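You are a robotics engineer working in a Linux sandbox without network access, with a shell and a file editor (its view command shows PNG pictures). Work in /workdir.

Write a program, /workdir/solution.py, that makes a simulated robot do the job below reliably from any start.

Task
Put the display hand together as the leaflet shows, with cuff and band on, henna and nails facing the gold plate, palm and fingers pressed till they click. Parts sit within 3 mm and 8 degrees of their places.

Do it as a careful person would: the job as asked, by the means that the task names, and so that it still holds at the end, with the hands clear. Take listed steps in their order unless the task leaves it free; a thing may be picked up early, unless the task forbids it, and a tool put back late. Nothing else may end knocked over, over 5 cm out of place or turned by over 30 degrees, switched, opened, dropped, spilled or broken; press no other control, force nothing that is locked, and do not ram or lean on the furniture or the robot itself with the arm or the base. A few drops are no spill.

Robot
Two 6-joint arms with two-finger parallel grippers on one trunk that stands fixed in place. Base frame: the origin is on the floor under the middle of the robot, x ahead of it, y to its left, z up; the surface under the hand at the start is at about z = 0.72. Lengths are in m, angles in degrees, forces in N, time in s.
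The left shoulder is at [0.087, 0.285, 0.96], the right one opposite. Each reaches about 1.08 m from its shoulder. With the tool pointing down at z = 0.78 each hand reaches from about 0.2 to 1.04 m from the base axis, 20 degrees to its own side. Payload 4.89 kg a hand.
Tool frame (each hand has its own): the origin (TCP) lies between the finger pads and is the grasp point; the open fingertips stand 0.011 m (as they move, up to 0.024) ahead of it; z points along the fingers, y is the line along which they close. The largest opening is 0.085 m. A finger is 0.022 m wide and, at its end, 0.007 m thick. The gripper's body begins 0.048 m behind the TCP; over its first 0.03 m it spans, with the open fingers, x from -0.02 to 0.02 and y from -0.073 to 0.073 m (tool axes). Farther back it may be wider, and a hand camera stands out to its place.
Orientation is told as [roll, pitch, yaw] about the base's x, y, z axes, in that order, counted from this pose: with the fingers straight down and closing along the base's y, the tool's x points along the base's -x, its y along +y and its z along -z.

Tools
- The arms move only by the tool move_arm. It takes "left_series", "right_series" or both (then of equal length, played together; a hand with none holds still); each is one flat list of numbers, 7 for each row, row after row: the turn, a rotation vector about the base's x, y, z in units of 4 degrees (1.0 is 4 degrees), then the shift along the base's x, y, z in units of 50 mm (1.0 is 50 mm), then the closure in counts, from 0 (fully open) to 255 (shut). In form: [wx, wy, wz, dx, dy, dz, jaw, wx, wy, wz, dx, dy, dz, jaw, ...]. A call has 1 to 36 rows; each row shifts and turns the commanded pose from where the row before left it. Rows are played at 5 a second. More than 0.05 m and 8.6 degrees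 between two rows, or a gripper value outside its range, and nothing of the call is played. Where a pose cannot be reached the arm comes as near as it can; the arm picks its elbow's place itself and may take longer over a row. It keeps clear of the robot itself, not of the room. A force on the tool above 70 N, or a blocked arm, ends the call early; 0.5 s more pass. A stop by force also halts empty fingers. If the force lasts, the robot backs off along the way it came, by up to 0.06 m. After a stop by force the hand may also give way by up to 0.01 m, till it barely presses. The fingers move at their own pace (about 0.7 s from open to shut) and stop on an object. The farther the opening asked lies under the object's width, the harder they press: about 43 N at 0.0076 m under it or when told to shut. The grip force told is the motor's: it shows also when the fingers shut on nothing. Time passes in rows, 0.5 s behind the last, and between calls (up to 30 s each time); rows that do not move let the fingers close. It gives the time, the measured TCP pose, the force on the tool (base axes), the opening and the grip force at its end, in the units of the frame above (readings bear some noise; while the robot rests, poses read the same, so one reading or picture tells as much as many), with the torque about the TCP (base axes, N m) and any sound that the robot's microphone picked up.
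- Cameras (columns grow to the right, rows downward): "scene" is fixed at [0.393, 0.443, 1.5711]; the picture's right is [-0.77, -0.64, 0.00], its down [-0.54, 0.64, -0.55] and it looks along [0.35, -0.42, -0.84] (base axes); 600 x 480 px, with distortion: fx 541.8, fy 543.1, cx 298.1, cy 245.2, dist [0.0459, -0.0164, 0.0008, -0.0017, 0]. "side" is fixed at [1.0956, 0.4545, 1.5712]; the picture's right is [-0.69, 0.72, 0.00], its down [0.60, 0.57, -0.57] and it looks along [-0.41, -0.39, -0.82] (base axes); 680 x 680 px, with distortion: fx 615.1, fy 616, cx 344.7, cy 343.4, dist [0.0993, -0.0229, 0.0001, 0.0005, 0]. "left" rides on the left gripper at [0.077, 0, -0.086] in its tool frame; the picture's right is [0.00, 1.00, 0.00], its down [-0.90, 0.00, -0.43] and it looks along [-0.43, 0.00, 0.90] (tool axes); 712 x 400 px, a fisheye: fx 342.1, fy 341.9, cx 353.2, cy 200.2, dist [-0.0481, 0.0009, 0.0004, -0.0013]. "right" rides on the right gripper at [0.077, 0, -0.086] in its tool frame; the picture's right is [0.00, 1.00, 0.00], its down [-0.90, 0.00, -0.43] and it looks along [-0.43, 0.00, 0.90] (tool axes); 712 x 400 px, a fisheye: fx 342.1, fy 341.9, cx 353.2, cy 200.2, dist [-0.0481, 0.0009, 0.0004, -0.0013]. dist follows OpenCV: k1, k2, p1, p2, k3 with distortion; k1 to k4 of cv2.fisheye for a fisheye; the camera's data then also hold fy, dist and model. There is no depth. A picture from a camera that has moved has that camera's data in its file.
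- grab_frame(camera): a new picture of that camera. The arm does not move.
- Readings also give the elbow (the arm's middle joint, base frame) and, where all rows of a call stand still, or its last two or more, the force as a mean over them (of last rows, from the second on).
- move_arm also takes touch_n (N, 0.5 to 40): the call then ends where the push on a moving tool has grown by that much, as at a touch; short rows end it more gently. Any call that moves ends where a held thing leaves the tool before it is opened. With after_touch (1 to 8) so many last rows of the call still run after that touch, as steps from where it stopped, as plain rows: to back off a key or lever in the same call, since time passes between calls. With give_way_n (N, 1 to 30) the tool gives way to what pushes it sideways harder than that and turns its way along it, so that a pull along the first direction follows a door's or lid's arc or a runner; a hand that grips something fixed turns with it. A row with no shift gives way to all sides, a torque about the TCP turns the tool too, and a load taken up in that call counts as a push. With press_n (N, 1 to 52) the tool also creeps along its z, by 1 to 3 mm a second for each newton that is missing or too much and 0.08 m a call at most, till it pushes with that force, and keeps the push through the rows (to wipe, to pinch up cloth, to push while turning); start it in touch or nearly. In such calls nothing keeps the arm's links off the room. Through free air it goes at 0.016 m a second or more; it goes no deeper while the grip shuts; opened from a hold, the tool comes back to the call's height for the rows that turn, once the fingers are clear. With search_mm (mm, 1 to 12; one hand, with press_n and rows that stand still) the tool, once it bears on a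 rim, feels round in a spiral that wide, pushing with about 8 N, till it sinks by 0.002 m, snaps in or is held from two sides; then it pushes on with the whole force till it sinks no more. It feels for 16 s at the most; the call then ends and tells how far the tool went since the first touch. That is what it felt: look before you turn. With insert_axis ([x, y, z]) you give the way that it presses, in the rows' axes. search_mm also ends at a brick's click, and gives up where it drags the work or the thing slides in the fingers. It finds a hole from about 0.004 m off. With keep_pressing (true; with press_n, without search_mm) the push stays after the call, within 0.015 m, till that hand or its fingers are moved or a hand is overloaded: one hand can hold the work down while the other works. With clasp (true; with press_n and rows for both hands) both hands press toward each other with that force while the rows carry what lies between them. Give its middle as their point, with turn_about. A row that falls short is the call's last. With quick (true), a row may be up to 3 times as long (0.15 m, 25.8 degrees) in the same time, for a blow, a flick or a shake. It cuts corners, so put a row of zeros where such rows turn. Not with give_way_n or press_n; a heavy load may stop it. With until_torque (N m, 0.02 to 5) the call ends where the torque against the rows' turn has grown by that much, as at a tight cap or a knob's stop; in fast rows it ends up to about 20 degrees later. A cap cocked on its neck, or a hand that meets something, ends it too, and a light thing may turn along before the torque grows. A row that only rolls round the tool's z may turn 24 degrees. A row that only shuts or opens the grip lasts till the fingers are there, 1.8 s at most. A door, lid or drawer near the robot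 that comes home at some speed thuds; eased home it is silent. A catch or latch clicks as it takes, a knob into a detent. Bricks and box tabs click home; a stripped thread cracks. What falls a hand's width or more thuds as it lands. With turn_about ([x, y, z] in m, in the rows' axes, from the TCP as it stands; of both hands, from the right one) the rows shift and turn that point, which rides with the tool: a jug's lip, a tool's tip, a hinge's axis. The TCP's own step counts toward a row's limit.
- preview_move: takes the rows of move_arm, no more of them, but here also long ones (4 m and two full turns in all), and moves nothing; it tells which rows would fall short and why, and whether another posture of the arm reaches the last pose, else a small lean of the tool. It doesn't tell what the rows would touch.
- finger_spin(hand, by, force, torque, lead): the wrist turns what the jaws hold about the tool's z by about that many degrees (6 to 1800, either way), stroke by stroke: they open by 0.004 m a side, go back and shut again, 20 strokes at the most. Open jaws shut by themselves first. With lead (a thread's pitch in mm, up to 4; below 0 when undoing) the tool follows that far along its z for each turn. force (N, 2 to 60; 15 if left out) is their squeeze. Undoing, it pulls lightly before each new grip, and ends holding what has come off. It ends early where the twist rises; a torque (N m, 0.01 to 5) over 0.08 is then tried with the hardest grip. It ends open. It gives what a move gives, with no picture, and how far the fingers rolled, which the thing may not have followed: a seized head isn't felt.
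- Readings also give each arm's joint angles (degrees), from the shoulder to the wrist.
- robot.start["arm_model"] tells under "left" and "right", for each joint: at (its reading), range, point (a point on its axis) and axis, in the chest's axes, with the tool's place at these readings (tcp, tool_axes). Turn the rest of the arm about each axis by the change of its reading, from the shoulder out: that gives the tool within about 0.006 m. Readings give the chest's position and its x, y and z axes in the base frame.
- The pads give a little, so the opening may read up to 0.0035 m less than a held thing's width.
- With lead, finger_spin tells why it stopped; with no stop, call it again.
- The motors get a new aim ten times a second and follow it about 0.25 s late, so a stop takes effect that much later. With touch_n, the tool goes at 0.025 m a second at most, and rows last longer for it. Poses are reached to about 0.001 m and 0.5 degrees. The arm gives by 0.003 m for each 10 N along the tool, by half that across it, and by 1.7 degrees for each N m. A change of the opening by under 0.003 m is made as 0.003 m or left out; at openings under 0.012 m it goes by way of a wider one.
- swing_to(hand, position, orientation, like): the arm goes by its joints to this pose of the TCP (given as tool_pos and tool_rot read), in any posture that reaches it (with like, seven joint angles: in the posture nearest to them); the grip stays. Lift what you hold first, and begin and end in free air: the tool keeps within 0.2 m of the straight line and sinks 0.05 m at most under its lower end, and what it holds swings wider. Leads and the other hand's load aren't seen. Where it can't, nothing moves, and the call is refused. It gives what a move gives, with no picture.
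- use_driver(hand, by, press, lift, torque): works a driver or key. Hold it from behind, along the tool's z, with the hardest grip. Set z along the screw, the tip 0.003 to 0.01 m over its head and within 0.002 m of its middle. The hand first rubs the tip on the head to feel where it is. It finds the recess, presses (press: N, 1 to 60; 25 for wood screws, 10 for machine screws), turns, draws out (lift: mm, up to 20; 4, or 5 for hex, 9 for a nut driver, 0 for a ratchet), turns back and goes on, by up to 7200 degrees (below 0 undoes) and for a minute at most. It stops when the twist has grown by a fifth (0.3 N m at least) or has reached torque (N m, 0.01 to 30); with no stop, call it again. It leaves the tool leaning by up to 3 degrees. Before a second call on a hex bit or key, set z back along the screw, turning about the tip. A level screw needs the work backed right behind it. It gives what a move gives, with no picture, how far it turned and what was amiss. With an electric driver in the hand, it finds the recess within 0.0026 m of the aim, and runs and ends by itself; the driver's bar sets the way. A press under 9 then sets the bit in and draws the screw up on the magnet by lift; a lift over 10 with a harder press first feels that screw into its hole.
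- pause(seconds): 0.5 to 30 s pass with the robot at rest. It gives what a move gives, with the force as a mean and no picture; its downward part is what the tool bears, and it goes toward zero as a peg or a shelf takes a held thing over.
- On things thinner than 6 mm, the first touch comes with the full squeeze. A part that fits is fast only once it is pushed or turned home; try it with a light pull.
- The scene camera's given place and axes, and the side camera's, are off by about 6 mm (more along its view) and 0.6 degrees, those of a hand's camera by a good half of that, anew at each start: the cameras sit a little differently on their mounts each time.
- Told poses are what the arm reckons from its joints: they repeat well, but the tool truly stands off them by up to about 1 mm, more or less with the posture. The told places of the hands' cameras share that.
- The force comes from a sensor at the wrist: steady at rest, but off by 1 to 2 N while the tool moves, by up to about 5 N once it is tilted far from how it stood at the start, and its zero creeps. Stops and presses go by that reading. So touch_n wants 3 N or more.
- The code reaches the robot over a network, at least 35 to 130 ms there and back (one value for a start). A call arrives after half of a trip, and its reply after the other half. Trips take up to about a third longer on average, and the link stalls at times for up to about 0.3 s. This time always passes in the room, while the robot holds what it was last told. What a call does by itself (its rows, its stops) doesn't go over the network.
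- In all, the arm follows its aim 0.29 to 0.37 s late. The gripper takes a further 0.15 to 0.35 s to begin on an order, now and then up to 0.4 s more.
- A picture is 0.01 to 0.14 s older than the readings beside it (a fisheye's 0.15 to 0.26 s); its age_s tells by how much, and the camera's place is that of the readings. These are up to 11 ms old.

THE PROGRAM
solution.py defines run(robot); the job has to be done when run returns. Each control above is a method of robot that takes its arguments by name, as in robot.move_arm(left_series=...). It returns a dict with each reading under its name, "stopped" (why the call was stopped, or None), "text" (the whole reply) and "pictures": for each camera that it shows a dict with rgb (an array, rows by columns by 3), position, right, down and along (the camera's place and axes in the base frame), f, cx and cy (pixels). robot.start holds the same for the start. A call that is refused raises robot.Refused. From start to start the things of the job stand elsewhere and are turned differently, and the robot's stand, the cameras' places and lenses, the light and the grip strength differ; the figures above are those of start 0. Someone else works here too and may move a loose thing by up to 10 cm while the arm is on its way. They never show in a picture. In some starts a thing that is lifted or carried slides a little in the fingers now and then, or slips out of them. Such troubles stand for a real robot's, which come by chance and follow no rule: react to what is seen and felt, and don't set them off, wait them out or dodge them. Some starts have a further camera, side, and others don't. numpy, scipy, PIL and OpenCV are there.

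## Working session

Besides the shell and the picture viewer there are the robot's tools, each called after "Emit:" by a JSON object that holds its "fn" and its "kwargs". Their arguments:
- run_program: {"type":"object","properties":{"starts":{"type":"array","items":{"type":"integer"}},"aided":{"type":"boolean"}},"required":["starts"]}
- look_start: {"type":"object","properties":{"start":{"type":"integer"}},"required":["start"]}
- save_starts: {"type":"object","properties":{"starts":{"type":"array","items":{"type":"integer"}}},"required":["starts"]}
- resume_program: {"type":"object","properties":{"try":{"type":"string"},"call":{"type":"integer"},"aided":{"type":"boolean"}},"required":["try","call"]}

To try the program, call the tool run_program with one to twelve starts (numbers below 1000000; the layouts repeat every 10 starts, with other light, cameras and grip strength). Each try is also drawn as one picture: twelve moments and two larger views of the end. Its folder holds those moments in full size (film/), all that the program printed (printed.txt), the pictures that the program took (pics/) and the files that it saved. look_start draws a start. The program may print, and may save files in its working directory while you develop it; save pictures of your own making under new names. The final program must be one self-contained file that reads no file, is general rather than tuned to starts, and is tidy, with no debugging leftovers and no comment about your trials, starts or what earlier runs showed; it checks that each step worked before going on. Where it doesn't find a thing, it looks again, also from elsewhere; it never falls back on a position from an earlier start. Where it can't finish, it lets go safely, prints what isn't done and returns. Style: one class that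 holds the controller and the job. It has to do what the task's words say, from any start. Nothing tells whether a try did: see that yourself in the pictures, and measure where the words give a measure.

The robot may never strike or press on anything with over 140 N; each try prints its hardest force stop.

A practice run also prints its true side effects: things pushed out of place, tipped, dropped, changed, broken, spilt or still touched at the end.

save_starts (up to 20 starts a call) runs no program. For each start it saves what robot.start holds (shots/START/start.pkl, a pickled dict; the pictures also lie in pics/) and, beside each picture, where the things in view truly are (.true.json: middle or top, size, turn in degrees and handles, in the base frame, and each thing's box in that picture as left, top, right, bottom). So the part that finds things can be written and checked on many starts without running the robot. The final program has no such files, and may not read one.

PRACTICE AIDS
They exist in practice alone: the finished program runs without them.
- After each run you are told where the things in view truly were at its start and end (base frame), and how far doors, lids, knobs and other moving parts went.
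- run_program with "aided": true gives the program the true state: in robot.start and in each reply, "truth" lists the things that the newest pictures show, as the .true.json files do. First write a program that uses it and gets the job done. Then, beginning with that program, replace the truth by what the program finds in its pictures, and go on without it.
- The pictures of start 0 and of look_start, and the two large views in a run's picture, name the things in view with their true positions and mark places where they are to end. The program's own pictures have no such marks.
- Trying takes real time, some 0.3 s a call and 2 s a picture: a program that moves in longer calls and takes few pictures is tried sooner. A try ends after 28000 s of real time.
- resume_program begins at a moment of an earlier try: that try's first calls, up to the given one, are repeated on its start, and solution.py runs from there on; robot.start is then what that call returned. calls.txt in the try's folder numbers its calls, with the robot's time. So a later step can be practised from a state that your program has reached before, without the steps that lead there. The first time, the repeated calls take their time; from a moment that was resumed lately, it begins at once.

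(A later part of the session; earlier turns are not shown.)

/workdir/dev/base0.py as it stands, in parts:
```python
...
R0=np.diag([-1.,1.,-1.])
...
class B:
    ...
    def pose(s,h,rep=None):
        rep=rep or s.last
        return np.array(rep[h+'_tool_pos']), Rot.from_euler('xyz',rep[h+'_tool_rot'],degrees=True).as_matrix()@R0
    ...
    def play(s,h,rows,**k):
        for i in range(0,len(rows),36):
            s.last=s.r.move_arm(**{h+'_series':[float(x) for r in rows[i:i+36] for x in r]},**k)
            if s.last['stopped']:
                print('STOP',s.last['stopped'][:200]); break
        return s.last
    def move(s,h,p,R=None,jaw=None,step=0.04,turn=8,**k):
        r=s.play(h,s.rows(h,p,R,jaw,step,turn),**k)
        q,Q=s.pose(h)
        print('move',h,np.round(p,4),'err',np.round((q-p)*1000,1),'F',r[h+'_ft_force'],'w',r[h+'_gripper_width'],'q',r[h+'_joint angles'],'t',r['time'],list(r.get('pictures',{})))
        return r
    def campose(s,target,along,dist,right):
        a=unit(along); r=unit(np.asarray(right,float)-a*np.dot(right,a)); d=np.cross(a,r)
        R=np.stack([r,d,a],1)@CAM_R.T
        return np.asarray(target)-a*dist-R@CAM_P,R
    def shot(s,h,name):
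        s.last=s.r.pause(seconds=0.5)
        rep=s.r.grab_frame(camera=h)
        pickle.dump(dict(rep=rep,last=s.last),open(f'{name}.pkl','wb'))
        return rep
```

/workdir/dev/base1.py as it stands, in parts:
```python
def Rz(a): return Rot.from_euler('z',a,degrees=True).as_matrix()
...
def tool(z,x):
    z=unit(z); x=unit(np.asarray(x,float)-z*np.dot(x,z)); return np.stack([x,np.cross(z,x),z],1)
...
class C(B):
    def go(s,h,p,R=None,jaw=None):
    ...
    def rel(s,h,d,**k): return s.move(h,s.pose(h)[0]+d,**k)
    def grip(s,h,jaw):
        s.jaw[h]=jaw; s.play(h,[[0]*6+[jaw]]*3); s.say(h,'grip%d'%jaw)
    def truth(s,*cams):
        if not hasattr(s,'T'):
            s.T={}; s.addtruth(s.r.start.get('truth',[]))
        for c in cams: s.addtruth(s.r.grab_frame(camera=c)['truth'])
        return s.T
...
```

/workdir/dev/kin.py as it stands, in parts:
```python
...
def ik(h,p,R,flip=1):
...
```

```bash
cd /workdir; grep -E 'PROBE|TRUE|grip' $(ls -d runs/* | tail -1)/printed.txt | cut -c1-200 | head -70
```

```text
grip100 right [0.4199 0.3058 0.8554]  [0.1, 0.1, -90.0] F [-0.1, 0.5, 0.4] w 0.0522 0.0 t 195.2 {}
grip255 right [0.6113 0.088  0.8025]  [0.1, 0.0, -79.6] F [-0.6, 0.0, 0.5] w 0.0148 43.1 t 208.4 {}
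TRUE (array([0.42 , 0.281, 0.945]), 89.0, 0) [0.42   0.2809 0.864 ]
PROBE (0, 0) 0 [ 0.3 -0.1  1.9] [0.5 0.5 0.8] None
PROBE (1.5, 0) 0 [ 1.9 -0.4 12.7] [0.1 0.2 0.3] None
PROBE (2.5, 0) 0 [ 2.3  0.9 12.4] [0.1 0.2 0.4] None
PROBE (3.5, 0) 0 [ 3.   0.  12.5] [ 0.1 -0.1  0.9] None
PROBE (-1.5, 0) 0 [-1.7  0.1 12.4] [ 0.4 -0.1  0.8] None
PROBE (-2.5, 0) 0 [-2.6 -0.3 12.6] [ 0.2 -0.2  0.8] None
PROBE (-3.5, 0) 0 [-2.5 -0.9 12.7] [0.2 0.1 0.6] None
PROBE (0, 1.5) 0 [ 0.2  1.9 12.6] [-0.   0.1  0.5] None
PROBE (0, 2.5) 0 [ 0.2  3.2 12.5] [ 0.3 -0.4  0.8] None
PROBE (0, 3.5) 0 [ 0.6  3.8 12.5] [0.1 0.4 0.6] None
PROBE (0, -1.5) 0 [ 0.4 -1.   1.9] [ 0.2 -0.2  0.8] None
PROBE (0, -2.5) 0 [-0.2 -2.9 12.3] [ 0.  -0.1  0.2] None
PROBE (0, -3.5) 0 [ 0.4 -3.8 12.3] [ 0.3 -0.3  0.5] None
PROBE (0, 0) 60 [ 0.5 -0.4  1.8] [ 0.3 -0.4  1. ] None
PROBE  p [ 0.6 -0.4  1.7] [ 0.2 -0.1  4.2] [-0.04, 0.03, 0.0] None
PROBE  p [ 0.8 -0.6  1.6] [-0.   0.1  7.9] [-0.02, 0.02, 0.0] None
PROBE  p [ 0.7 -0.7  1.5] [-0.4  0.2 11.9] [-0.01, 0.03, 0.0] None
PROBE  p [ 0.2 -0.5  0.5] [-0.4 -0.8 13.7] [-0.01, 0.09, -0.02] snap
grip120 right [0.4203 0.2813 0.9407]  [0.0, 0.0, -29.8] F [0.2, 0.1, -0.5] w 0.0451 0.1 t 311.7 {}
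TRUE (array([0.42 , 0.282, 0.905]), 149.0, 0)
```

```bash
cd /workdir
tail -1 runs/009_start0/calls.txt; grep -n -m12 -E 'grab' <(tail -n +112 runs/009_start0/calls.txt)
cat > dev/e7.py <<'E'
def run(robot):
    b=C(robot); h='right'; b.jaw[h]=120
    g=np.array([0,0,0.075]); G=tool([0,0,-1],[1,0,0]); P=Rz(90); o=np.array([0.4205,0.2815,0.864])
    b.move(h,o+g,step=0.01); b.grip(h,255)
    for i in range(8):
        b.play(h,[[0,0,-1,0,0,0,255]]+[[0]*6+[255]]*2); print('X twist',b.last[h+'_tool_rot'],b.last[h+'_moment'],b.last[h+'_gripper_width'],b.last.get('heard'))
    print('X',{k:v for k,v in b.truth('side','scene').items() if k in('middle','palm','stand')})
    for i in range(14):
        b.play(h,[[0,0,0,0,0,0.0015/0.05,255]]+[[0]*6+[255]]*2); print('X pull',b.last[h+'_tool_pos'],b.last[h+'_ft_force'],b.last.get('heard'))
        if b.last[h+'_tool_pos'][2]>0.943: break
    print('X',{k:v for k,v in b.truth('side','scene').items() if k in('middle','palm','stand')})
E
cat dev/base0.py dev/kin.py dev/base1.py dev/e7.py > solution.py
```

```text
197 314.7 s grab_frame
1:112 192.1 s grab_frame
2:113 192.4 s grab_frame
7:118 198.3 s grab_frame
11:122 204.0 s grab_frame
17:128 214.7 s grab_frame
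19:130 217.3 s grab_frame
20:131 217.4 s grab_frame
84:195 314.6 s grab_frame
85:196 314.6 s grab_frame
86:197 314.7 s grab_frame
```

Emit:
{"fn": "resume_program", "kwargs": {"try": "009_start0", "call": 197, "aided": true}}

```text
start 0: the program ran to its end; ended at 337 s after 20 calls; force stops 0; side effects: dh middle is still touched; picture: runs/010_start0/film.png
truly, at the start (base frame, m): wrist stand middle [0.783, 0.119, 0.766], turned -176.0 degrees; jewelled cuff middle [0.918, 0.098, 0.735], turned -157.0 degrees; wedding band middle [1.041, 0.09, 0.741], turned 179.0 degrees; wooden palm middle [0.848, -0.078, 0.739], turned -10.0 degrees; wooden thumb middle [0.557, -0.072, 0.736], turned 34.0 degrees; wooden index finger middle [0.485, 0.195, 0.728], turned 99.0 degrees; wooden middle finger middle [0.612, 0.096, 0.768], turned 99.0 degrees; wooden ring finger middle [0.715, 0.0, 0.735], turned 73.0 degrees; wooden little finger middle [0.687, -0.045, 0.735], turned 22.0 degrees; display hand leaflet middle [0.808, -0.237, 0.853], turned -179.0 degrees; blue felt board middle [0.79, 0.024, 0.731], turned 179.0 degrees; teal pile middle [0.321, -0.088, 0.77], turned 0.0 degrees
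truly, at the end (base frame, m): wrist stand middle [0.422, 0.288, 0.764], turned 90.0 degrees; jewelled cuff middle [0.421, 0.287, 0.753], turned -157.0 degrees; wedding band middle [1.041, 0.085, 0.741], turned 180.0 degrees; wooden palm middle [0.421, 0.278, 0.836], turned 90.0 degrees; wooden thumb middle [0.558, -0.08, 0.736], turned 35.0 degrees; wooden index finger middle [0.485, 0.195, 0.728], turned 99.0 degrees; wooden middle finger middle [0.421, 0.282, 0.91], turned 149.0 degrees; wooden ring finger middle [0.715, -0.007, 0.735], turned 74.0 degrees; wooden little finger middle [0.688, -0.052, 0.735], turned 22.0 degrees; teal pile middle [0.321, -0.088, 0.77], turned 0.0 degrees; folded baby t-shirt middle [0.323, -0.081, 0.75], turned 1.0 degrees; folded baby t-shirt middle [0.321, -0.085, 0.73], turned -1.0 degrees
mv right [0.4206 0.2814 0.9389] [ 0.1 -0.1 -0.1] [0.0, 0.0, -29.8] F [0.2, 0.1, 0.6] w 0.0451 0.0 t 317.0 {}
grip255 right [0.4206 0.2814 0.939 ]  [0.0, 0.0, -29.8] F [0.1, 0.3, 0.4] w 0.0148 42.6 t 318.9 {}
X twist [0.0, 0.0, -33.7] [0.08, 0.0, 0.08] 0.0148 None
X twist [0.0, 0.0, -37.8] [0.05, 0.04, 0.04] 0.0148 None
X twist [0.0, 0.0, -42.1] [0.02, -0.06, 0.08] 0.0144 None
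X twist [0.0, 0.0, -45.8] [-0.02, 0.07, 0.18] 0.0144 None
X twist [0.0, 0.0, -49.6] [0.02, 0.0, 0.22] 0.0144 None
X twist [0.0, 0.0, -53.6] [0.05, 0.0, 0.19] 0.0148 None
X twist [0.0, 0.0, -57.6] [-0.02, 0.01, 0.16] 0.0148 None
X twist [0.0, 0.0, -61.7] [0.03, 0.03, 0.1] 0.0148 None
X {'stand': (array([0.42 , 0.292, 0.759]), 90.0, 0), 'palm': (array([0.42 , 0.279, 0.831]), 90.0, 0), 'middle': (array([0.42 , 0.282, 0.905]), 149.0, 0)}
X pull [0.4204, 0.2815, 0.939] [0.3, 0.0, -2.7] None
X pull [0.4205, 0.2815, 0.939] [0.1, 0.1, -8.8] None
X pull [0.4206, 0.2815, 0.9394] [0.0, -0.2, -11.1] None
X pull [0.4207, 0.2816, 0.9411] [0.2, -0.2, -11.4] None
X pull [0.4207, 0.2814, 0.9426] [0.0, -0.2, -11.6] None
X pull [0.4207, 0.2815, 0.9443] [0.1, -0.2, -11.6] None
X {'stand': (array([0.422, 0.288, 0.764]), 90.0, 1), 'palm': (array([0.421, 0.278, 0.836]), 90.0, 1), 'middle': (array([0.421, 0.282, 0.91 ]), 149.0, 1)}
```

```bash
cd /workdir
cat > dev/e7.py <<'E'
def run(robot):
    b=C(robot); h='right'; b.jaw[h]=255; b.last=robot.pause(seconds=0.5)
    g=np.array([0,0,0.075]); G=tool([0,0,-1],[1,0,0]); P=Rz(90); o=np.array([0.4205,0.2815,0.864])
    for d,pn in (((2,0),4),((-2,2),4),((0,-3.5),4),((2,1),2),((0,0),4)):
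        b.move(h,o+g+P@[d[0]*1e-3,d[1]*1e-3,0.018],P@G); b.move(h,o+g+P@[d[0]*1e-3,d[1]*1e-3,0.0145],P@G)
        t=b.last['time']
        b.play(h,[[0]*6+[255]]*5,press_n=pn,search_mm=5)
        print('X',d,pn,np.round(P.T@(b.pose(h)[0]-o-g)*1000,1),np.round(P.T@b.last[h+'_ft_force'],1),b.last['time']-t,{k:v for k,v in b.last.items() if not k.startswith(('left','right','chest','text','time','truth','pict','arm_model'))})
        b.play(h,[[0]*6+[255]]*2); print('X  after',np.round(P.T@(b.pose(h)[0]-o-g)*1000,1),b.last[h+'_ft_force'])
        b.rel(h,[0,0,0.018],tag='Xup')
        print('X',b.truth('side','scene')['middle'])
E
cat dev/base0.py dev/kin.py dev/base1.py dev/e7.py > solution.py
```

```text
(no output)
```

Emit:
{"fn": "resume_program", "kwargs": {"try": "009_start0", "call": 131, "aided": true}}

```text
start 0: the program ran to its end; ended at 301 s after 36 calls; force stops 0; side effects: dh middle is still touched; picture: runs/011_start0/film.png
truly, at the start (base frame, m): wrist stand middle [0.783, 0.119, 0.766], turned -176.0 degrees; jewelled cuff middle [0.918, 0.098, 0.735], turned -157.0 degrees; wedding band middle [1.041, 0.09, 0.741], turned 179.0 degrees; wooden palm middle [0.848, -0.078, 0.739], turned -10.0 degrees; wooden thumb middle [0.557, -0.072, 0.736], turned 34.0 degrees; wooden index finger middle [0.485, 0.195, 0.728], turned 99.0 degrees; wooden middle finger middle [0.612, 0.096, 0.768], turned 99.0 degrees; wooden ring finger middle [0.715, 0.0, 0.735], turned 73.0 degrees; wooden little finger middle [0.687, -0.045, 0.735], turned 22.0 degrees; display hand leaflet middle [0.808, -0.237, 0.853], turned -179.0 degrees; blue felt board middle [0.79, 0.024, 0.731], turned 179.0 degrees; teal pile middle [0.321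, -0.088, 0.77], turned 0.0 degrees
truly, at the end (base frame, m): wrist stand middle [0.42, 0.292, 0.759], turned 90.0 degrees; jewelled cuff middle [0.42, 0.29, 0.748], turned -157.0 degrees; wedding band middle [1.041, 0.085, 0.741], turned 180.0 degrees; wooden palm middle [0.42, 0.279, 0.831], turned 90.0 degrees; wooden thumb middle [0.558, -0.08, 0.736], turned 35.0 degrees; wooden index finger middle [0.485, 0.195, 0.728], turned 99.0 degrees; wooden middle finger middle [0.42, 0.285, 0.921], turned 76.0 degrees; wooden ring finger middle [0.715, -0.007, 0.735], turned 74.0 degrees; wooden little finger middle [0.688, -0.052, 0.735], turned 22.0 degrees; teal pile middle [0.321, -0.088, 0.77], turned 0.0 degrees; folded baby t-shirt middle [0.323, -0.081, 0.75], turned 1.0 degrees; folded baby t-shirt middle [0.321, -0.085, 0.73], turned -1.0 degrees
, 0.934]), 81.0, 2)
mv right [0.4245 0.2818 0.9574] [0.5 0.3 0.4] [0.0, -0.3, -89.6] F [0.0, 0.1, -0.5] w 0.0148 43.3 t 254.9 {}
mv right [0.4245 0.2817 0.9534] [ 0.5  0.2 -0.1] [0.0, -0.3, -90.1] F [0.2, 0.2, -0.1] w 0.0148 43.0 t 256.2 {}
STOP stopped in row 5 (right hand): it sank and bears again, or is held from two sides; the commanded pose is now the measured one
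X (0, -3.5) 4 [ 0.4 -0.1  0.3] [-0.6 -0.   1. ] 7.800000000000011 {'stopped': 'stopped in row 5 (right hand): it sank and bears again, or is held from two sides; the commanded pose is now the measured one', 'the right tool went since the first touch': [-0.0037, 0.0005, -0.011], 'stopped in row 5 (right hand)': 'it sank and bears again, or is held from two sides; the commanded pose is now the measured one'}
X  after [ 0.4 -0.1  0.4] [0.0, -0.2, 0.6]
Xup right [0.4206 0.282  0.9574] [0.  0.1 0. ] [-0.4, 0.5, -90.1] F [-0.1, 0.2, -0.6] w 0.0144 42.7 t 266.3 {}
X (array([0.421, 0.282, 0.924]), 78.0, 1)
mv right [0.4194 0.2837 0.9568] [-0.1  0.2 -0.2] [0.0, 0.1, -90.1] F [0.0, 0.0, -0.1] w 0.0144 42.4 t 267.8 {}
mv right [0.4195 0.2836 0.9535] [0.  0.1 0. ] [0.0, 0.1, -90.1] F [-0.3, 0.1, 0.5] w 0.0144 42.7 t 269.1 {}
STOP stopped in row 5 (right hand): it sank and bears again, or is held from two sides; the commanded pose is now the measured one
X (2, 1) 2 [2.  0.4 0.9] [ 0.2 -0.3  1.3] 4.899999999999977 {'stopped': 'stopped in row 5 (right hand): it sank and bears again, or is held from two sides; the commanded pose is now the measured one', 'the right tool went since the first touch': [0.0004, -0.0001, -0.0094], 'stopped in row 5 (right hand)': 'it sank and bears again, or is held from two sides; the commanded pose is now the measured one'}
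X  after [2.  0.4 0.9] [0.3, 0.0, 0.8]
Xup right [0.4201 0.2837 0.9579] [0.  0.2 0. ] [0.4, -0.3, -90.1] F [0.1, -0.4, -0.6] w 0.0144 42.2 t 276.4 {}
X (array([0.421, 0.283, 0.925]), 77.0, 3)
mv right [0.4205 0.2814 0.9567] [ 0.  -0.1 -0.3] [0.0, 0.1, -90.1] F [0.0, 0.1, -0.5] w 0.0144 42.7 t 277.8 {}
mv right [0.4204 0.2813 0.9534] [-0.1 -0.2 -0.1] [0.0, 0.1, -90.1] F [0.0, 0.1, 0.1] w 0.0144 42.2 t 279.1 {}
X (0, 0) 4 [ 3.4  0.1 -0. ] [-2.6  0.7  6.3] 19.299999999999955 {'stopped': None, 'the right tool went since the first touch': [0.0001, 0.0032, -0.0004]}
X  after [ 3.4  0.1 -0. ] [-0.6, -2.7, 6.3]
Xup right [0.42   0.2857 0.954 ] [-0.4  0.8 -3. ] [-0.3, 0.2, -90.1] F [-0.1, 0.0, -0.1] w 0.0144 42.2 t 300.7 {}
X (array([0.42 , 0.285, 0.921]), 76.0, 4)
```

```bash
cd /workdir; grep -E '^X' $(ls -d runs/* | tail -1)/printed.txt | cut -c1-330 | head -12
```

```text
X (2, 0) 4 [ 1.4 -1.5  2. ] [0.3 0.1 1.2] 7.300000000000011 {'stopped': 'stopped in row 5 (right hand): it sank and bears again, or is held from two sides; the commanded pose is now the measured one', 'the right tool went since the first touch': [0.0018, -0.0013, -0.0107], 'stopped in row 5 (right hand)': 'it sank and bears agai
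X  after [ 1.4 -1.5  2. ] [-0.1, 0.1, 0.8]
Xup right [0.422  0.2829 0.9589] [ 0.   0.  -0.1] [-1.4, -0.4, -90.1] F [-0.5, -0.2, -0.7] w 0.0148 42.8 t 230.8 {}
X (array([0.421, 0.283, 0.924]), 89.0, 3)
X (-2, 2) 4 [-5.6 -3.  11.5] [1.4 1.8 3.2] 17.5 {'stopped': None, 'the right tool went since the first touch': [0.0053, -0.0032, -0.0009]}
X  after [-5.6 -3.  11.5] [-1.9, 1.3, 3.3]
Xup right [0.4237 0.2754 0.9674] [ 0.2 -0.5 -1.1] [0.1, 0.4, -90.1] F [0.5, 0.1, -0.4] w 0.0148 42.6 t 253.4 {}
X (array([0.424, 0.276, 0.934]), 81.0, 2)
X (0, -3.5) 4 [ 0.4 -0.1  0.3] [-0.6 -0.   1. ] 7.800000000000011 {'stopped': 'stopped in row 5 (right hand): it sank and bears again, or is held from two sides; the commanded pose is now the measured one', 'the right tool went since the first touch': [-0.0037, 0.0005, -0.011], 'stopped in row 5 (right hand)': 'it sank and bears
X  after [ 0.4 -0.1  0.4] [0.0, -0.2, 0.6]
Xup right [0.4206 0.282  0.9574] [0.  0.1 0. ] [-0.4, 0.5, -90.1] F [-0.1, 0.2, -0.6] w 0.0144 42.7 t 266.3 {}
X (array([0.421, 0.282, 0.924]), 78.0, 1)
```

```bash
cd /workdir
cat > dev/e8.py <<'E'
def run(robot):
    b=C(robot); T=b.truth()
    b.go('right',[0.42,-0.2,1.07])
    b.go('left',[0.7,0.33,0.86],R0); b.go('right',[0.35,0.1,0.9],Rz(60)@R0)
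    for h in ('left','right'):
        for j in (0,100,180,255,0):
            b.grip(h,j); b.shot(h,f'tips_{h}_{j}_{b.last["time"]:.0f}')
    def visit(h,name,c,views,zmin,zsafe):
        for k,(az,el,d0) in enumerate(views):
            a=np.radians(az); e=np.radians(el)
            al=np.array([np.cos(a)*np.cos(e),np.sin(a)*np.cos(e),-np.sin(e)])
            for dist in np.arange(d0,0.5,0.01):
                p,R=b.campose(c,al,dist,[np.sin(a),-np.cos(a),0])
                if p[2]>zmin: break
            q=ik(h,p,R); up=np.array([p[0],p[1],max(p[2],zsafe)]); q1=ik(h,up,R)
            if q is None or q1 is None or abs(q[6])>172 or q[3]<10: continue
            p0,Ra=b.pose(h)
            if p0[2]<zsafe-0.002: b.go(h,[p0[0],p0[1],zsafe])
            b.go(h,up,R); b.go(h,p,R); b.shot(h,f'{h}_{name}_{k}')
    b.go('left',[0.6,0.5,1.0],R0)
    visit('right','cal',np.array([0.5,0.0,0.73]),[(0,45,.3),(-30,60,.25),(-90,50,.3),(-120,65,.25),(-100,85,.25),(0,90,.25),(60,70,.25),(150,75,.25),(190,55,.25)],0.9,0.95)
    b.go('right',[0.4,-0.1,1.05],R0); b.go('right',[0.35,-0.4,1.1],R0)
    visit('left','cal',np.array([0.65,-0.1,0.75]),[(0,45,.3),(-40,40,.3),(-90,40,.3),(-140,45,.3),(-180,60,.25),(-100,80,.25),(0,85,.25),(60,80,.25),(-60,55,.2)],0.88,0.9)
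    for name in ['stand','cuff','band','palm','ring','little','thumb','middle','index']:
        c=T[name][0]
        visit('left',name,c,[(0,65,.13),(-20,45,.13),(-90,50,.13),(-170,65,.13),(-90,90,.13),(90,70,.13),(0,90,.13)],0.83 if name in('stand','middle','ring') else 0.785,0.86)
    p0,Ra=b.pose('left'); b.go('left',[p0[0],p0[1],0.9])
    p,R=b.campose([0.38,0.15,0.95],[-1,0,-0.25],0.27,[0,1,0]); b.go('left',[0.62,0.3,0.95],R); b.go('left',p,R)
    b.go('right',[0.38,0.15,0.9],R0); b.shot('left','g0')
    b.grip('right',210); b.shot('left','g1')
    b.go('right',[0.38,0.15,0.9],Rz(90)@R0); b.shot('left','g2')
E
cat dev/base0.py dev/kin.py dev/base1.py dev/e8.py > solution.py
```

```text
(no output)
```

Emit:
{"fn": "run_program", "kwargs": {"starts": [0,1,3], "aided": true}}

```text
start 0: the program ran to its end; ended at 653 s after 337 calls; force stops 0; side effects: none; picture: runs/012_start0/film.png
truly, at the start (base frame, m): wrist stand middle [0.783, 0.119, 0.766], turned -176.0 degrees; jewelled cuff middle [0.918, 0.098, 0.735], turned -157.0 degrees; wedding band middle [1.041, 0.09, 0.741], turned 179.0 degrees; wooden palm middle [0.848, -0.078, 0.739], turned -10.0 degrees; wooden thumb middle [0.557, -0.072, 0.736], turned 34.0 degrees; wooden index finger middle [0.485, 0.195, 0.728], turned 99.0 degrees; wooden middle finger middle [0.612, 0.096, 0.768], turned 99.0 degrees; wooden ring finger middle [0.715, 0.0, 0.735], turned 73.0 degrees; wooden little finger middle [0.687, -0.045, 0.735], turned 22.0 degrees; display hand leaflet middle [0.808, -0.237, 0.853], turned -179.0 degrees; blue felt board middle [0.79, 0.024, 0.731], turned 179.0 degrees; teal pile middle [0.321, -0.088, 0.77], turned 0.0 degrees
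truly, at the end (base frame, m): wrist stand middle [0.783, 0.119, 0.766], turned -176.0 degrees; jewelled cuff middle [0.918, 0.098, 0.735], turned -157.0 degrees; wedding band middle [1.041, 0.09, 0.741], turned 179.0 degrees; wooden palm middle [0.848, -0.078, 0.739], turned -10.0 degrees; wooden thumb middle [0.557, -0.072, 0.736], turned 34.0 degrees; wooden index finger middle [0.485, 0.195, 0.728], turned 99.0 degrees; wooden middle finger middle [0.612, 0.096, 0.768], turned 100.0 degrees; wooden ring finger middle [0.715, 0.0, 0.735], turned 73.0 degrees; wooden little finger middle [0.687, -0.045, 0.735], turned 22.0 degrees; teal pile middle [0.321, -0.088, 0.77], turned 0.0 degrees; folded baby t-shirt middle [0.323, -0.081, 0.75], turned 1.0 degrees; folded baby t-shirt middle [0.321, -0.085, 0.73], turned -1.0 degrees; blue felt board middle [0.79, 0.024, 0.731], turned 179.0 degrees
 1.4 -0.6  0.7] [0.2, 25.4, 90.3] F [-0.5, -0.7, 1.0] w 0.0851 0.0 t 603.0 {'hardest press of base, trunk or arm so far': '78 N', 'stops so far': 3}
go left [0.4849 0.2281 0.7869] [-0.1  0.4 -0.4] [-0.4, 25.4, 89.9] F [-1.0, -0.5, 1.4] w 0.0851 0.1 t 604.5 {'hardest press of base, trunk or arm so far': '78 N', 'stops so far': 3}
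go left [0.4848 0.228  0.86  ] [-0.1 -0.1  0. ] [-0.4, 25.4, 89.9] F [-0.5, -0.3, 0.7] w 0.0851 0.1 t 607.2 {'hardest press of base, trunk or arm so far': '78 N', 'stops so far': 3}
go left [0.4856 0.1354 0.8596] [ 0.6 -1.7 -0.4] [0.2, 45.5, -90.1] F [0.3, -0.3, -0.9] w 0.0851 0.0 t 614.9 {'hardest press of base, trunk or arm so far': '78 N', 'stops so far': 3}
go left [0.4845 0.1368 0.7914] [-0.5 -0.3  0.1] [0.0, 45.1, -90.0] F [0.0, 0.3, 0.0] w 0.0851 0.1 t 616.3 {'hardest press of base, trunk or arm so far': '78 N', 'stops so far': 3}
go left [0.484  0.1369 0.8599] [-0.5  0.1 -0.1] [0.0, 45.1, -90.0] F [0.1, 0.1, -0.9] w 0.0851 0.1 t 619.0 {'hardest press of base, trunk or arm so far': '78 N', 'stops so far': 3}
go left [0.4531 0.1958 0.8609] [0.8 0.8 0.9] [0.0, 25.5, 180.0] F [0.0, -0.4, 0.7] w 0.0851 0.0 t 625.7 {'hardest press of base, trunk or arm so far': '78 N', 'stops so far': 3}
go left [0.4526 0.1948 0.7861] [ 0.3 -0.2 -1.2] [0.0, 25.4, 180.0] F [-0.4, -0.3, 1.2] w 0.0851 0.0 t 627.2 {'hardest press of base, trunk or arm so far': '78 N', 'stops so far': 3}
go left [0.4525 0.1949 0.9003] [0.  0.1 0.3] [0.0, 25.4, 180.0] F [0.2, -0.5, 0.2] w 0.0851 0.0 t 630.0 {'hardest press of base, trunk or arm so far': '78 N', 'stops so far': 3}
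go left [0.6204 0.2994 0.9482] [ 0.4 -0.6 -1.8] [179.5, 78.9, 179.5] F [-0.4, -1.1, -2.3] w 0.0851 0.0 t 639.8 {'hardest press of base, trunk or arm so far': '78 N', 'stops so far': 3}
go left [0.5423 0.1496 0.9563] [-0.2 -0.4 -0.6] [179.7, 78.7, 179.8] F [-1.0, -1.3, -2.2] w 0.0851 0.0 t 641.9 {'hardest press of base, trunk or arm so far': '78 N', 'stops so far': 3}
go right [0.376  0.0701 0.93  ] [ -4.  -79.9  30. ] [0.2, -0.1, 5.7] F [-0.1, -0.7, 0.0] w 0.0847 0.2 t 646.0 {'hardest press of base, trunk or arm so far': '78 N', 'stops so far': 3}
grip210 right [0.3759 0.0701 0.9299]  [0.2, -0.1, 5.7] F [0.0, -0.9, 0.0] w 0.0148 0.1 t 649.2 {'hardest press of base, trunk or arm so far': '78 N', 'stops so far': 3}
go right [0.3759 0.0701 0.9299] [ -4.1 -79.9  29.9] [0.2, -0.1, 5.7] F [0.1, -0.9, 0.0] w 0.0148 0.1 t 651.3 {'hardest press of base, trunk or arm so far': '78 N', 'stops so far': 3}

start 1: the program ran to its end; ended at 680 s after 341 calls; force stops 1, the hardest at 72 N; side effects: none; picture: runs/012_start1/film.png
truly, at the start (base frame, m): wrist stand middle [0.8, 0.127, 0.766], turned -9.0 degrees; jewelled cuff middle [0.968, 0.113, 0.735], turned 107.0 degrees; wedding band middle [1.04, 0.09, 0.741], turned 180.0 degrees; wooden palm middle [0.813, -0.06, 0.739], turned -164.0 degrees; wooden thumb middle [0.685, -0.075, 0.736], turned -85.0 degrees; wooden index finger middle [0.494, 0.102, 0.735], turned 28.0 degrees; wooden middle finger middle [0.61, 0.09, 0.768], turned 100.0 degrees; wooden ring finger middle [0.463, -0.068, 0.735], turned 20.0 degrees; wooden little finger middle [0.53, -0.054, 0.735], turned 22.0 degrees; display hand leaflet middle [0.79, -0.232, 0.853], turned 180.0 degrees; teal pile middle [0.321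, -0.088, 0.77], turned 0.0 degrees; folded baby t-shirt middle [0.323, -0.081, 0.75], turned 1.0 degrees; folded baby t-shirt middle [0.321, -0.085, 0.73], turned -1.0 degrees
truly, at the end (base frame, m): wrist stand middle [0.8, 0.127, 0.766], turned -9.0 degrees; jewelled cuff middle [0.968, 0.113, 0.735], turned 107.0 degrees; wedding band middle [1.04, 0.09, 0.741], turned 180.0 degrees; wooden palm middle [0.813, -0.06, 0.739], turned -164.0 degrees; wooden thumb middle [0.685, -0.075, 0.736], turned -85.0 degrees; wooden index finger middle [0.494, 0.102, 0.735], turned 28.0 degrees; wooden middle finger middle [0.61, 0.09, 0.768], turned 100.0 degrees; wooden ring finger middle [0.463, -0.068, 0.735], turned 20.0 degrees; wooden little finger middle [0.53, -0.054, 0.735], turned 22.0 degrees; teal pile middle [0.321, -0.088, 0.77], turned 0.0 degrees; folded baby t-shirt middle [0.323, -0.081, 0.75], turned 1.0 degrees; folded baby t-shirt middle [0.321, -0.085, 0.73], turned -1.0 degrees; blue felt board middle [0.79, 0.02, 0.731], turned 180.0 degrees
.2] [0.5, 50.3, 10.6] F [-1.8, 1.4, 0.0] w 0.0851 0.1 t 620.3 {'stops so far': '1, the hardest at 72 N'}
go left [0.556  0.1127 0.7932] [-0.2 -0.3  0.2] [-0.2, 50.3, 9.6] F [-1.2, 0.8, 0.7] w 0.0851 0.0 t 621.8 {'stops so far': '1, the hardest at 72 N'}
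go left [0.556  0.1128 0.8598] [ 0.   0.1 -0.2] [-0.2, 50.3, 9.7] F [-1.6, 0.7, -0.3] w 0.0851 0.0 t 624.6 {'stops so far': '1, the hardest at 72 N'}
go left [0.493  0.1357 0.8605] [-1.   1.   0.5] [0.1, 25.5, 89.9] F [0.8, 0.2, -0.1] w 0.0851 0.1 t 629.5 {'stops so far': '1, the hardest at 72 N'}
go left [0.4943 0.1346 0.7937] [ 0.3 -0.1 -0.6] [-0.1, 25.3, 90.2] F [0.7, 0.1, 0.1] w 0.0851 0.0 t 631.1 {'stops so far': '1, the hardest at 72 N'}
go left [0.4945 0.1345 0.8601] [ 0.1 -0.1  0.1] [-0.1, 25.3, 90.1] F [0.6, -0.1, -0.6] w 0.0851 0.0 t 633.8 {'stops so far': '1, the hardest at 72 N'}
go left [0.4944 0.046  0.86  ] [ 0.4 -1.5  0. ] [0.0, 45.5, -89.9] F [-2.0, 2.9, 1.7] w 0.0851 0.0 t 641.8 {'stops so far': '1, the hardest at 72 N'}
go left [0.4937 0.0476 0.7888] [-0.3  0.1 -0.1] [0.0, 45.5, -89.9] F [-1.8, 2.4, 2.2] w 0.0851 0.1 t 643.4 {'stops so far': '1, the hardest at 72 N'}
go left [0.4938 0.0478 0.86  ] [0.1 0.1 0. ] [0.1, 45.2, -89.9] F [-2.1, 2.2, 1.4] w 0.0851 0.0 t 646.1 {'stops so far': '1, the hardest at 72 N'}
go left [0.4601 0.1024 0.8598] [-1.2  0.4 -0.2] [-0.2, 25.6, 179.9] F [0.8, 0.7, 0.6] w 0.0851 0.0 t 652.5 {'stops so far': '1, the hardest at 72 N'}
go left [0.461  0.1019 0.7944] [-0.3 -0.1  0.1] [0.2, 25.3, -180.0] F [0.4, 0.3, 1.1] w 0.0851 0.1 t 654.0 {'stops so far': '1, the hardest at 72 N'}
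go left [0.4607 0.1022 0.9005] [-0.3  0.3  0.5] [0.2, 25.2, -180.0] F [0.2, 0.6, 0.8] w 0.0851 0.0 t 656.9 {'stops so far': '1, the hardest at 72 N'}
go left [0.6206 0.2978 0.9484] [ 0.6 -2.2 -1.6] [-179.1, 78.9, -179.0] F [-2.7, 1.3, 0.5] w 0.0851 0.0 t 666.8 {'stops so far': '1, the hardest at 72 N'}
go left [0.5431 0.1496 0.9561] [ 0.6 -0.4 -0.8] [179.2, 78.2, 179.2] F [-2.4, 2.6, 0.5] w 0.0851 0.1 t 669.0 {'stops so far': '1, the hardest at 72 N'}
go right [0.3759 0.0693 0.929 ] [ -4.1 -80.7  29. ] [0.0, -0.2, 5.6] F [-0.2, -0.5, 0.8] w 0.0851 0.2 t 673.1 {'stops so far': '1, the hardest at 72 N'}
grip210 right [0.376  0.0694 0.9292]  [0.0, -0.3, 5.6] F [0.1, -0.1, 1.1] w 0.0152 0.1 t 676.7 {'stops so far': '1, the hardest at 72 N'}
go right [0.376  0.0694 0.9292] [ -4.  -80.6  29.2] [0.0, -0.3, 5.6] F [-0.3, -0.2, 0.7] w 0.0152 0.1 t 678.8 {'stops so far': '1, the hardest at 72 N'}

start 3: the program ran to its end; ended at 615 s after 321 calls; force stops 0; side effects: none; picture: runs/012_start3/film.png
truly, at the start (base frame, m): wrist stand middle [0.755, 0.131, 0.766], turned -115.0 degrees; jewelled cuff middle [0.911, 0.118, 0.735], turned -2.0 degrees; wedding band middle [1.04, 0.09, 0.741], turned 180.0 degrees; wooden palm middle [0.972, -0.024, 0.739], turned 116.0 degrees; wooden thumb middle [0.803, -0.035, 0.736], turned 177.0 degrees; wooden index finger middle [0.487, 0.074, 0.735], turned 40.0 degrees; wooden middle finger middle [0.61, 0.09, 0.768], turned 100.0 degrees; wooden ring finger middle [0.632, -0.015, 0.735], turned 0.0 degrees; wooden little finger middle [0.549, -0.115, 0.734], turned 152.0 degrees; display hand leaflet middle [0.79, -0.232, 0.853], turned 180.0 degrees; teal pile middle [0.321, -0.088, 0.77], turned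 0.0 degrees; folded baby t-shirt middle [0.323, -0.081, 0.75], turned 1.0 degrees; folded baby t-shirt middle [0.321, -0.085, 0.73], turned -1.0 degrees; blue felt board middle [0.79, 0.02, 0.731], turned 180.0 degrees
truly, at the end (base frame, m): wrist stand middle [0.755, 0.131, 0.766], turned -115.0 degrees; jewelled cuff middle [0.869, 0.051, 0.735], turned -1.0 degrees; wedding band middle [1.04, 0.09, 0.741], turned 180.0 degrees; wooden palm middle [0.972, -0.024, 0.739], turned 116.0 degrees; wooden thumb middle [0.803, -0.035, 0.736], turned 177.0 degrees; wooden index finger middle [0.487, 0.074, 0.735], turned 40.0 degrees; wooden middle finger middle [0.61, 0.09, 0.768], turned 100.0 degrees; wooden ring finger middle [0.632, -0.015, 0.735], turned 0.0 degrees; wooden little finger middle [0.549, -0.115, 0.734], turned 152.0 degrees; teal pile middle [0.322, -0.088, 0.77], turned 0.0 degrees; folded baby t-shirt middle [0.324, -0.081, 0.75], turned 1.0 degrees; folded baby t-shirt middle [0.322, -0.086, 0.73], turned -1.0 degrees; blue felt board middle [0.79, 0.02, 0.731], turned 180.0 degrees
2] [0.0, 25.3, 89.7] F [0.1, -0.9, -0.3] w 0.0853 0.0 t 566.5 {'hardest press of base, trunk or arm so far': '93 N', 'stops so far': 1}
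go left [0.4872 0.1065 0.7942] [ 0.2 -0.2 -0.1] [-0.1, 25.3, 90.1] F [-1.2, -0.9, 0.1] w 0.0853 0.0 t 567.9 {'hardest press of base, trunk or arm so far': '93 N', 'stops so far': 1}
go left [0.4866 0.1063 0.8599] [-0.5 -0.2 -0.1] [-0.1, 25.3, 90.1] F [-0.1, -0.5, -0.9] w 0.0853 0.0 t 570.6 {'hardest press of base, trunk or arm so far': '93 N', 'stops so far': 1}
go left [0.4872 0.0183 0.8601] [ 0.2 -1.2  0.1] [-0.2, 45.6, -90.2] F [0.3, 1.1, -0.7] w 0.0853 0.0 t 578.5 {'hardest press of base, trunk or arm so far': '93 N', 'stops so far': 1}
go left [0.487  0.0197 0.7886] [ 0.   0.2 -0.3] [0.3, 45.1, -89.9] F [0.0, 0.6, -0.5] w 0.0853 0.0 t 579.9 {'hardest press of base, trunk or arm so far': '93 N', 'stops so far': 1}
go left [0.4871 0.0191 0.8604] [ 0.1 -0.7  0.4] [0.3, 45.1, -89.8] F [0.0, 0.3, -0.5] w 0.0853 0.1 t 582.5 {'hardest press of base, trunk or arm so far': '93 N', 'stops so far': 1}
go left [0.4543 0.0742 0.8604] [0.  0.2 0.4] [-0.3, 25.5, -179.9] F [-0.2, 0.4, -0.1] w 0.0853 0.2 t 588.6 {'hardest press of base, trunk or arm so far': '93 N', 'stops so far': 1}
go left [0.4543 0.0749 0.7942] [ 0.   0.9 -0.1] [0.2, 25.7, 179.9] F [0.3, 0.3, 0.3] w 0.0853 0.0 t 590.1 {'hardest press of base, trunk or arm so far': '93 N', 'stops so far': 1}
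go left [0.4541 0.0742 0.8997] [-0.1 -0.7 -0.3] [0.2, 25.7, 179.9] F [0.3, 0.2, 0.1] w 0.0853 0.0 t 592.9 {'hardest press of base, trunk or arm so far': '93 N', 'stops so far': 1}
go left [0.6183 0.2982 0.9516] [-1.7 -1.8  1.6] [-179.2, 78.9, -179.3] F [-2.0, -3.0, -2.7] w 0.0853 0.1 t 602.7 {'hardest press of base, trunk or arm so far': '93 N', 'stops so far': 1}
go left [0.542  0.15   0.9572] [-0.5  0.   0.3] [179.7, 78.7, 179.8] F [-2.2, -3.0, -3.2] w 0.0853 0.2 t 604.8 {'hardest press of base, trunk or arm so far': '93 N', 'stops so far': 1}
go right [0.3755 0.07   0.9288] [ -4.5 -80.   28.8] [-0.2, -0.1, 5.6] F [-0.3, -0.8, -0.2] w 0.0853 0.1 t 608.8 {'hardest press of base, trunk or arm so far': '93 N', 'stops so far': 1}
grip210 right [0.3756 0.0696 0.929 ]  [-0.2, -0.1, 5.6] F [-0.1, -0.6, -0.6] w 0.0152 0.1 t 612.0 {'hardest press of base, trunk or arm so far': '93 N', 'stops so far': 1}
go right [0.3758 0.0697 0.9278] [ -4.2 -80.3  27.8] [-0.2, -0.1, 6.1] F [0.2, -0.6, 0.0] w 0.0152 0.0 t 614.1 {'hardest press of base, trunk or arm so far': '93 N', 'stops so far': 1}
```

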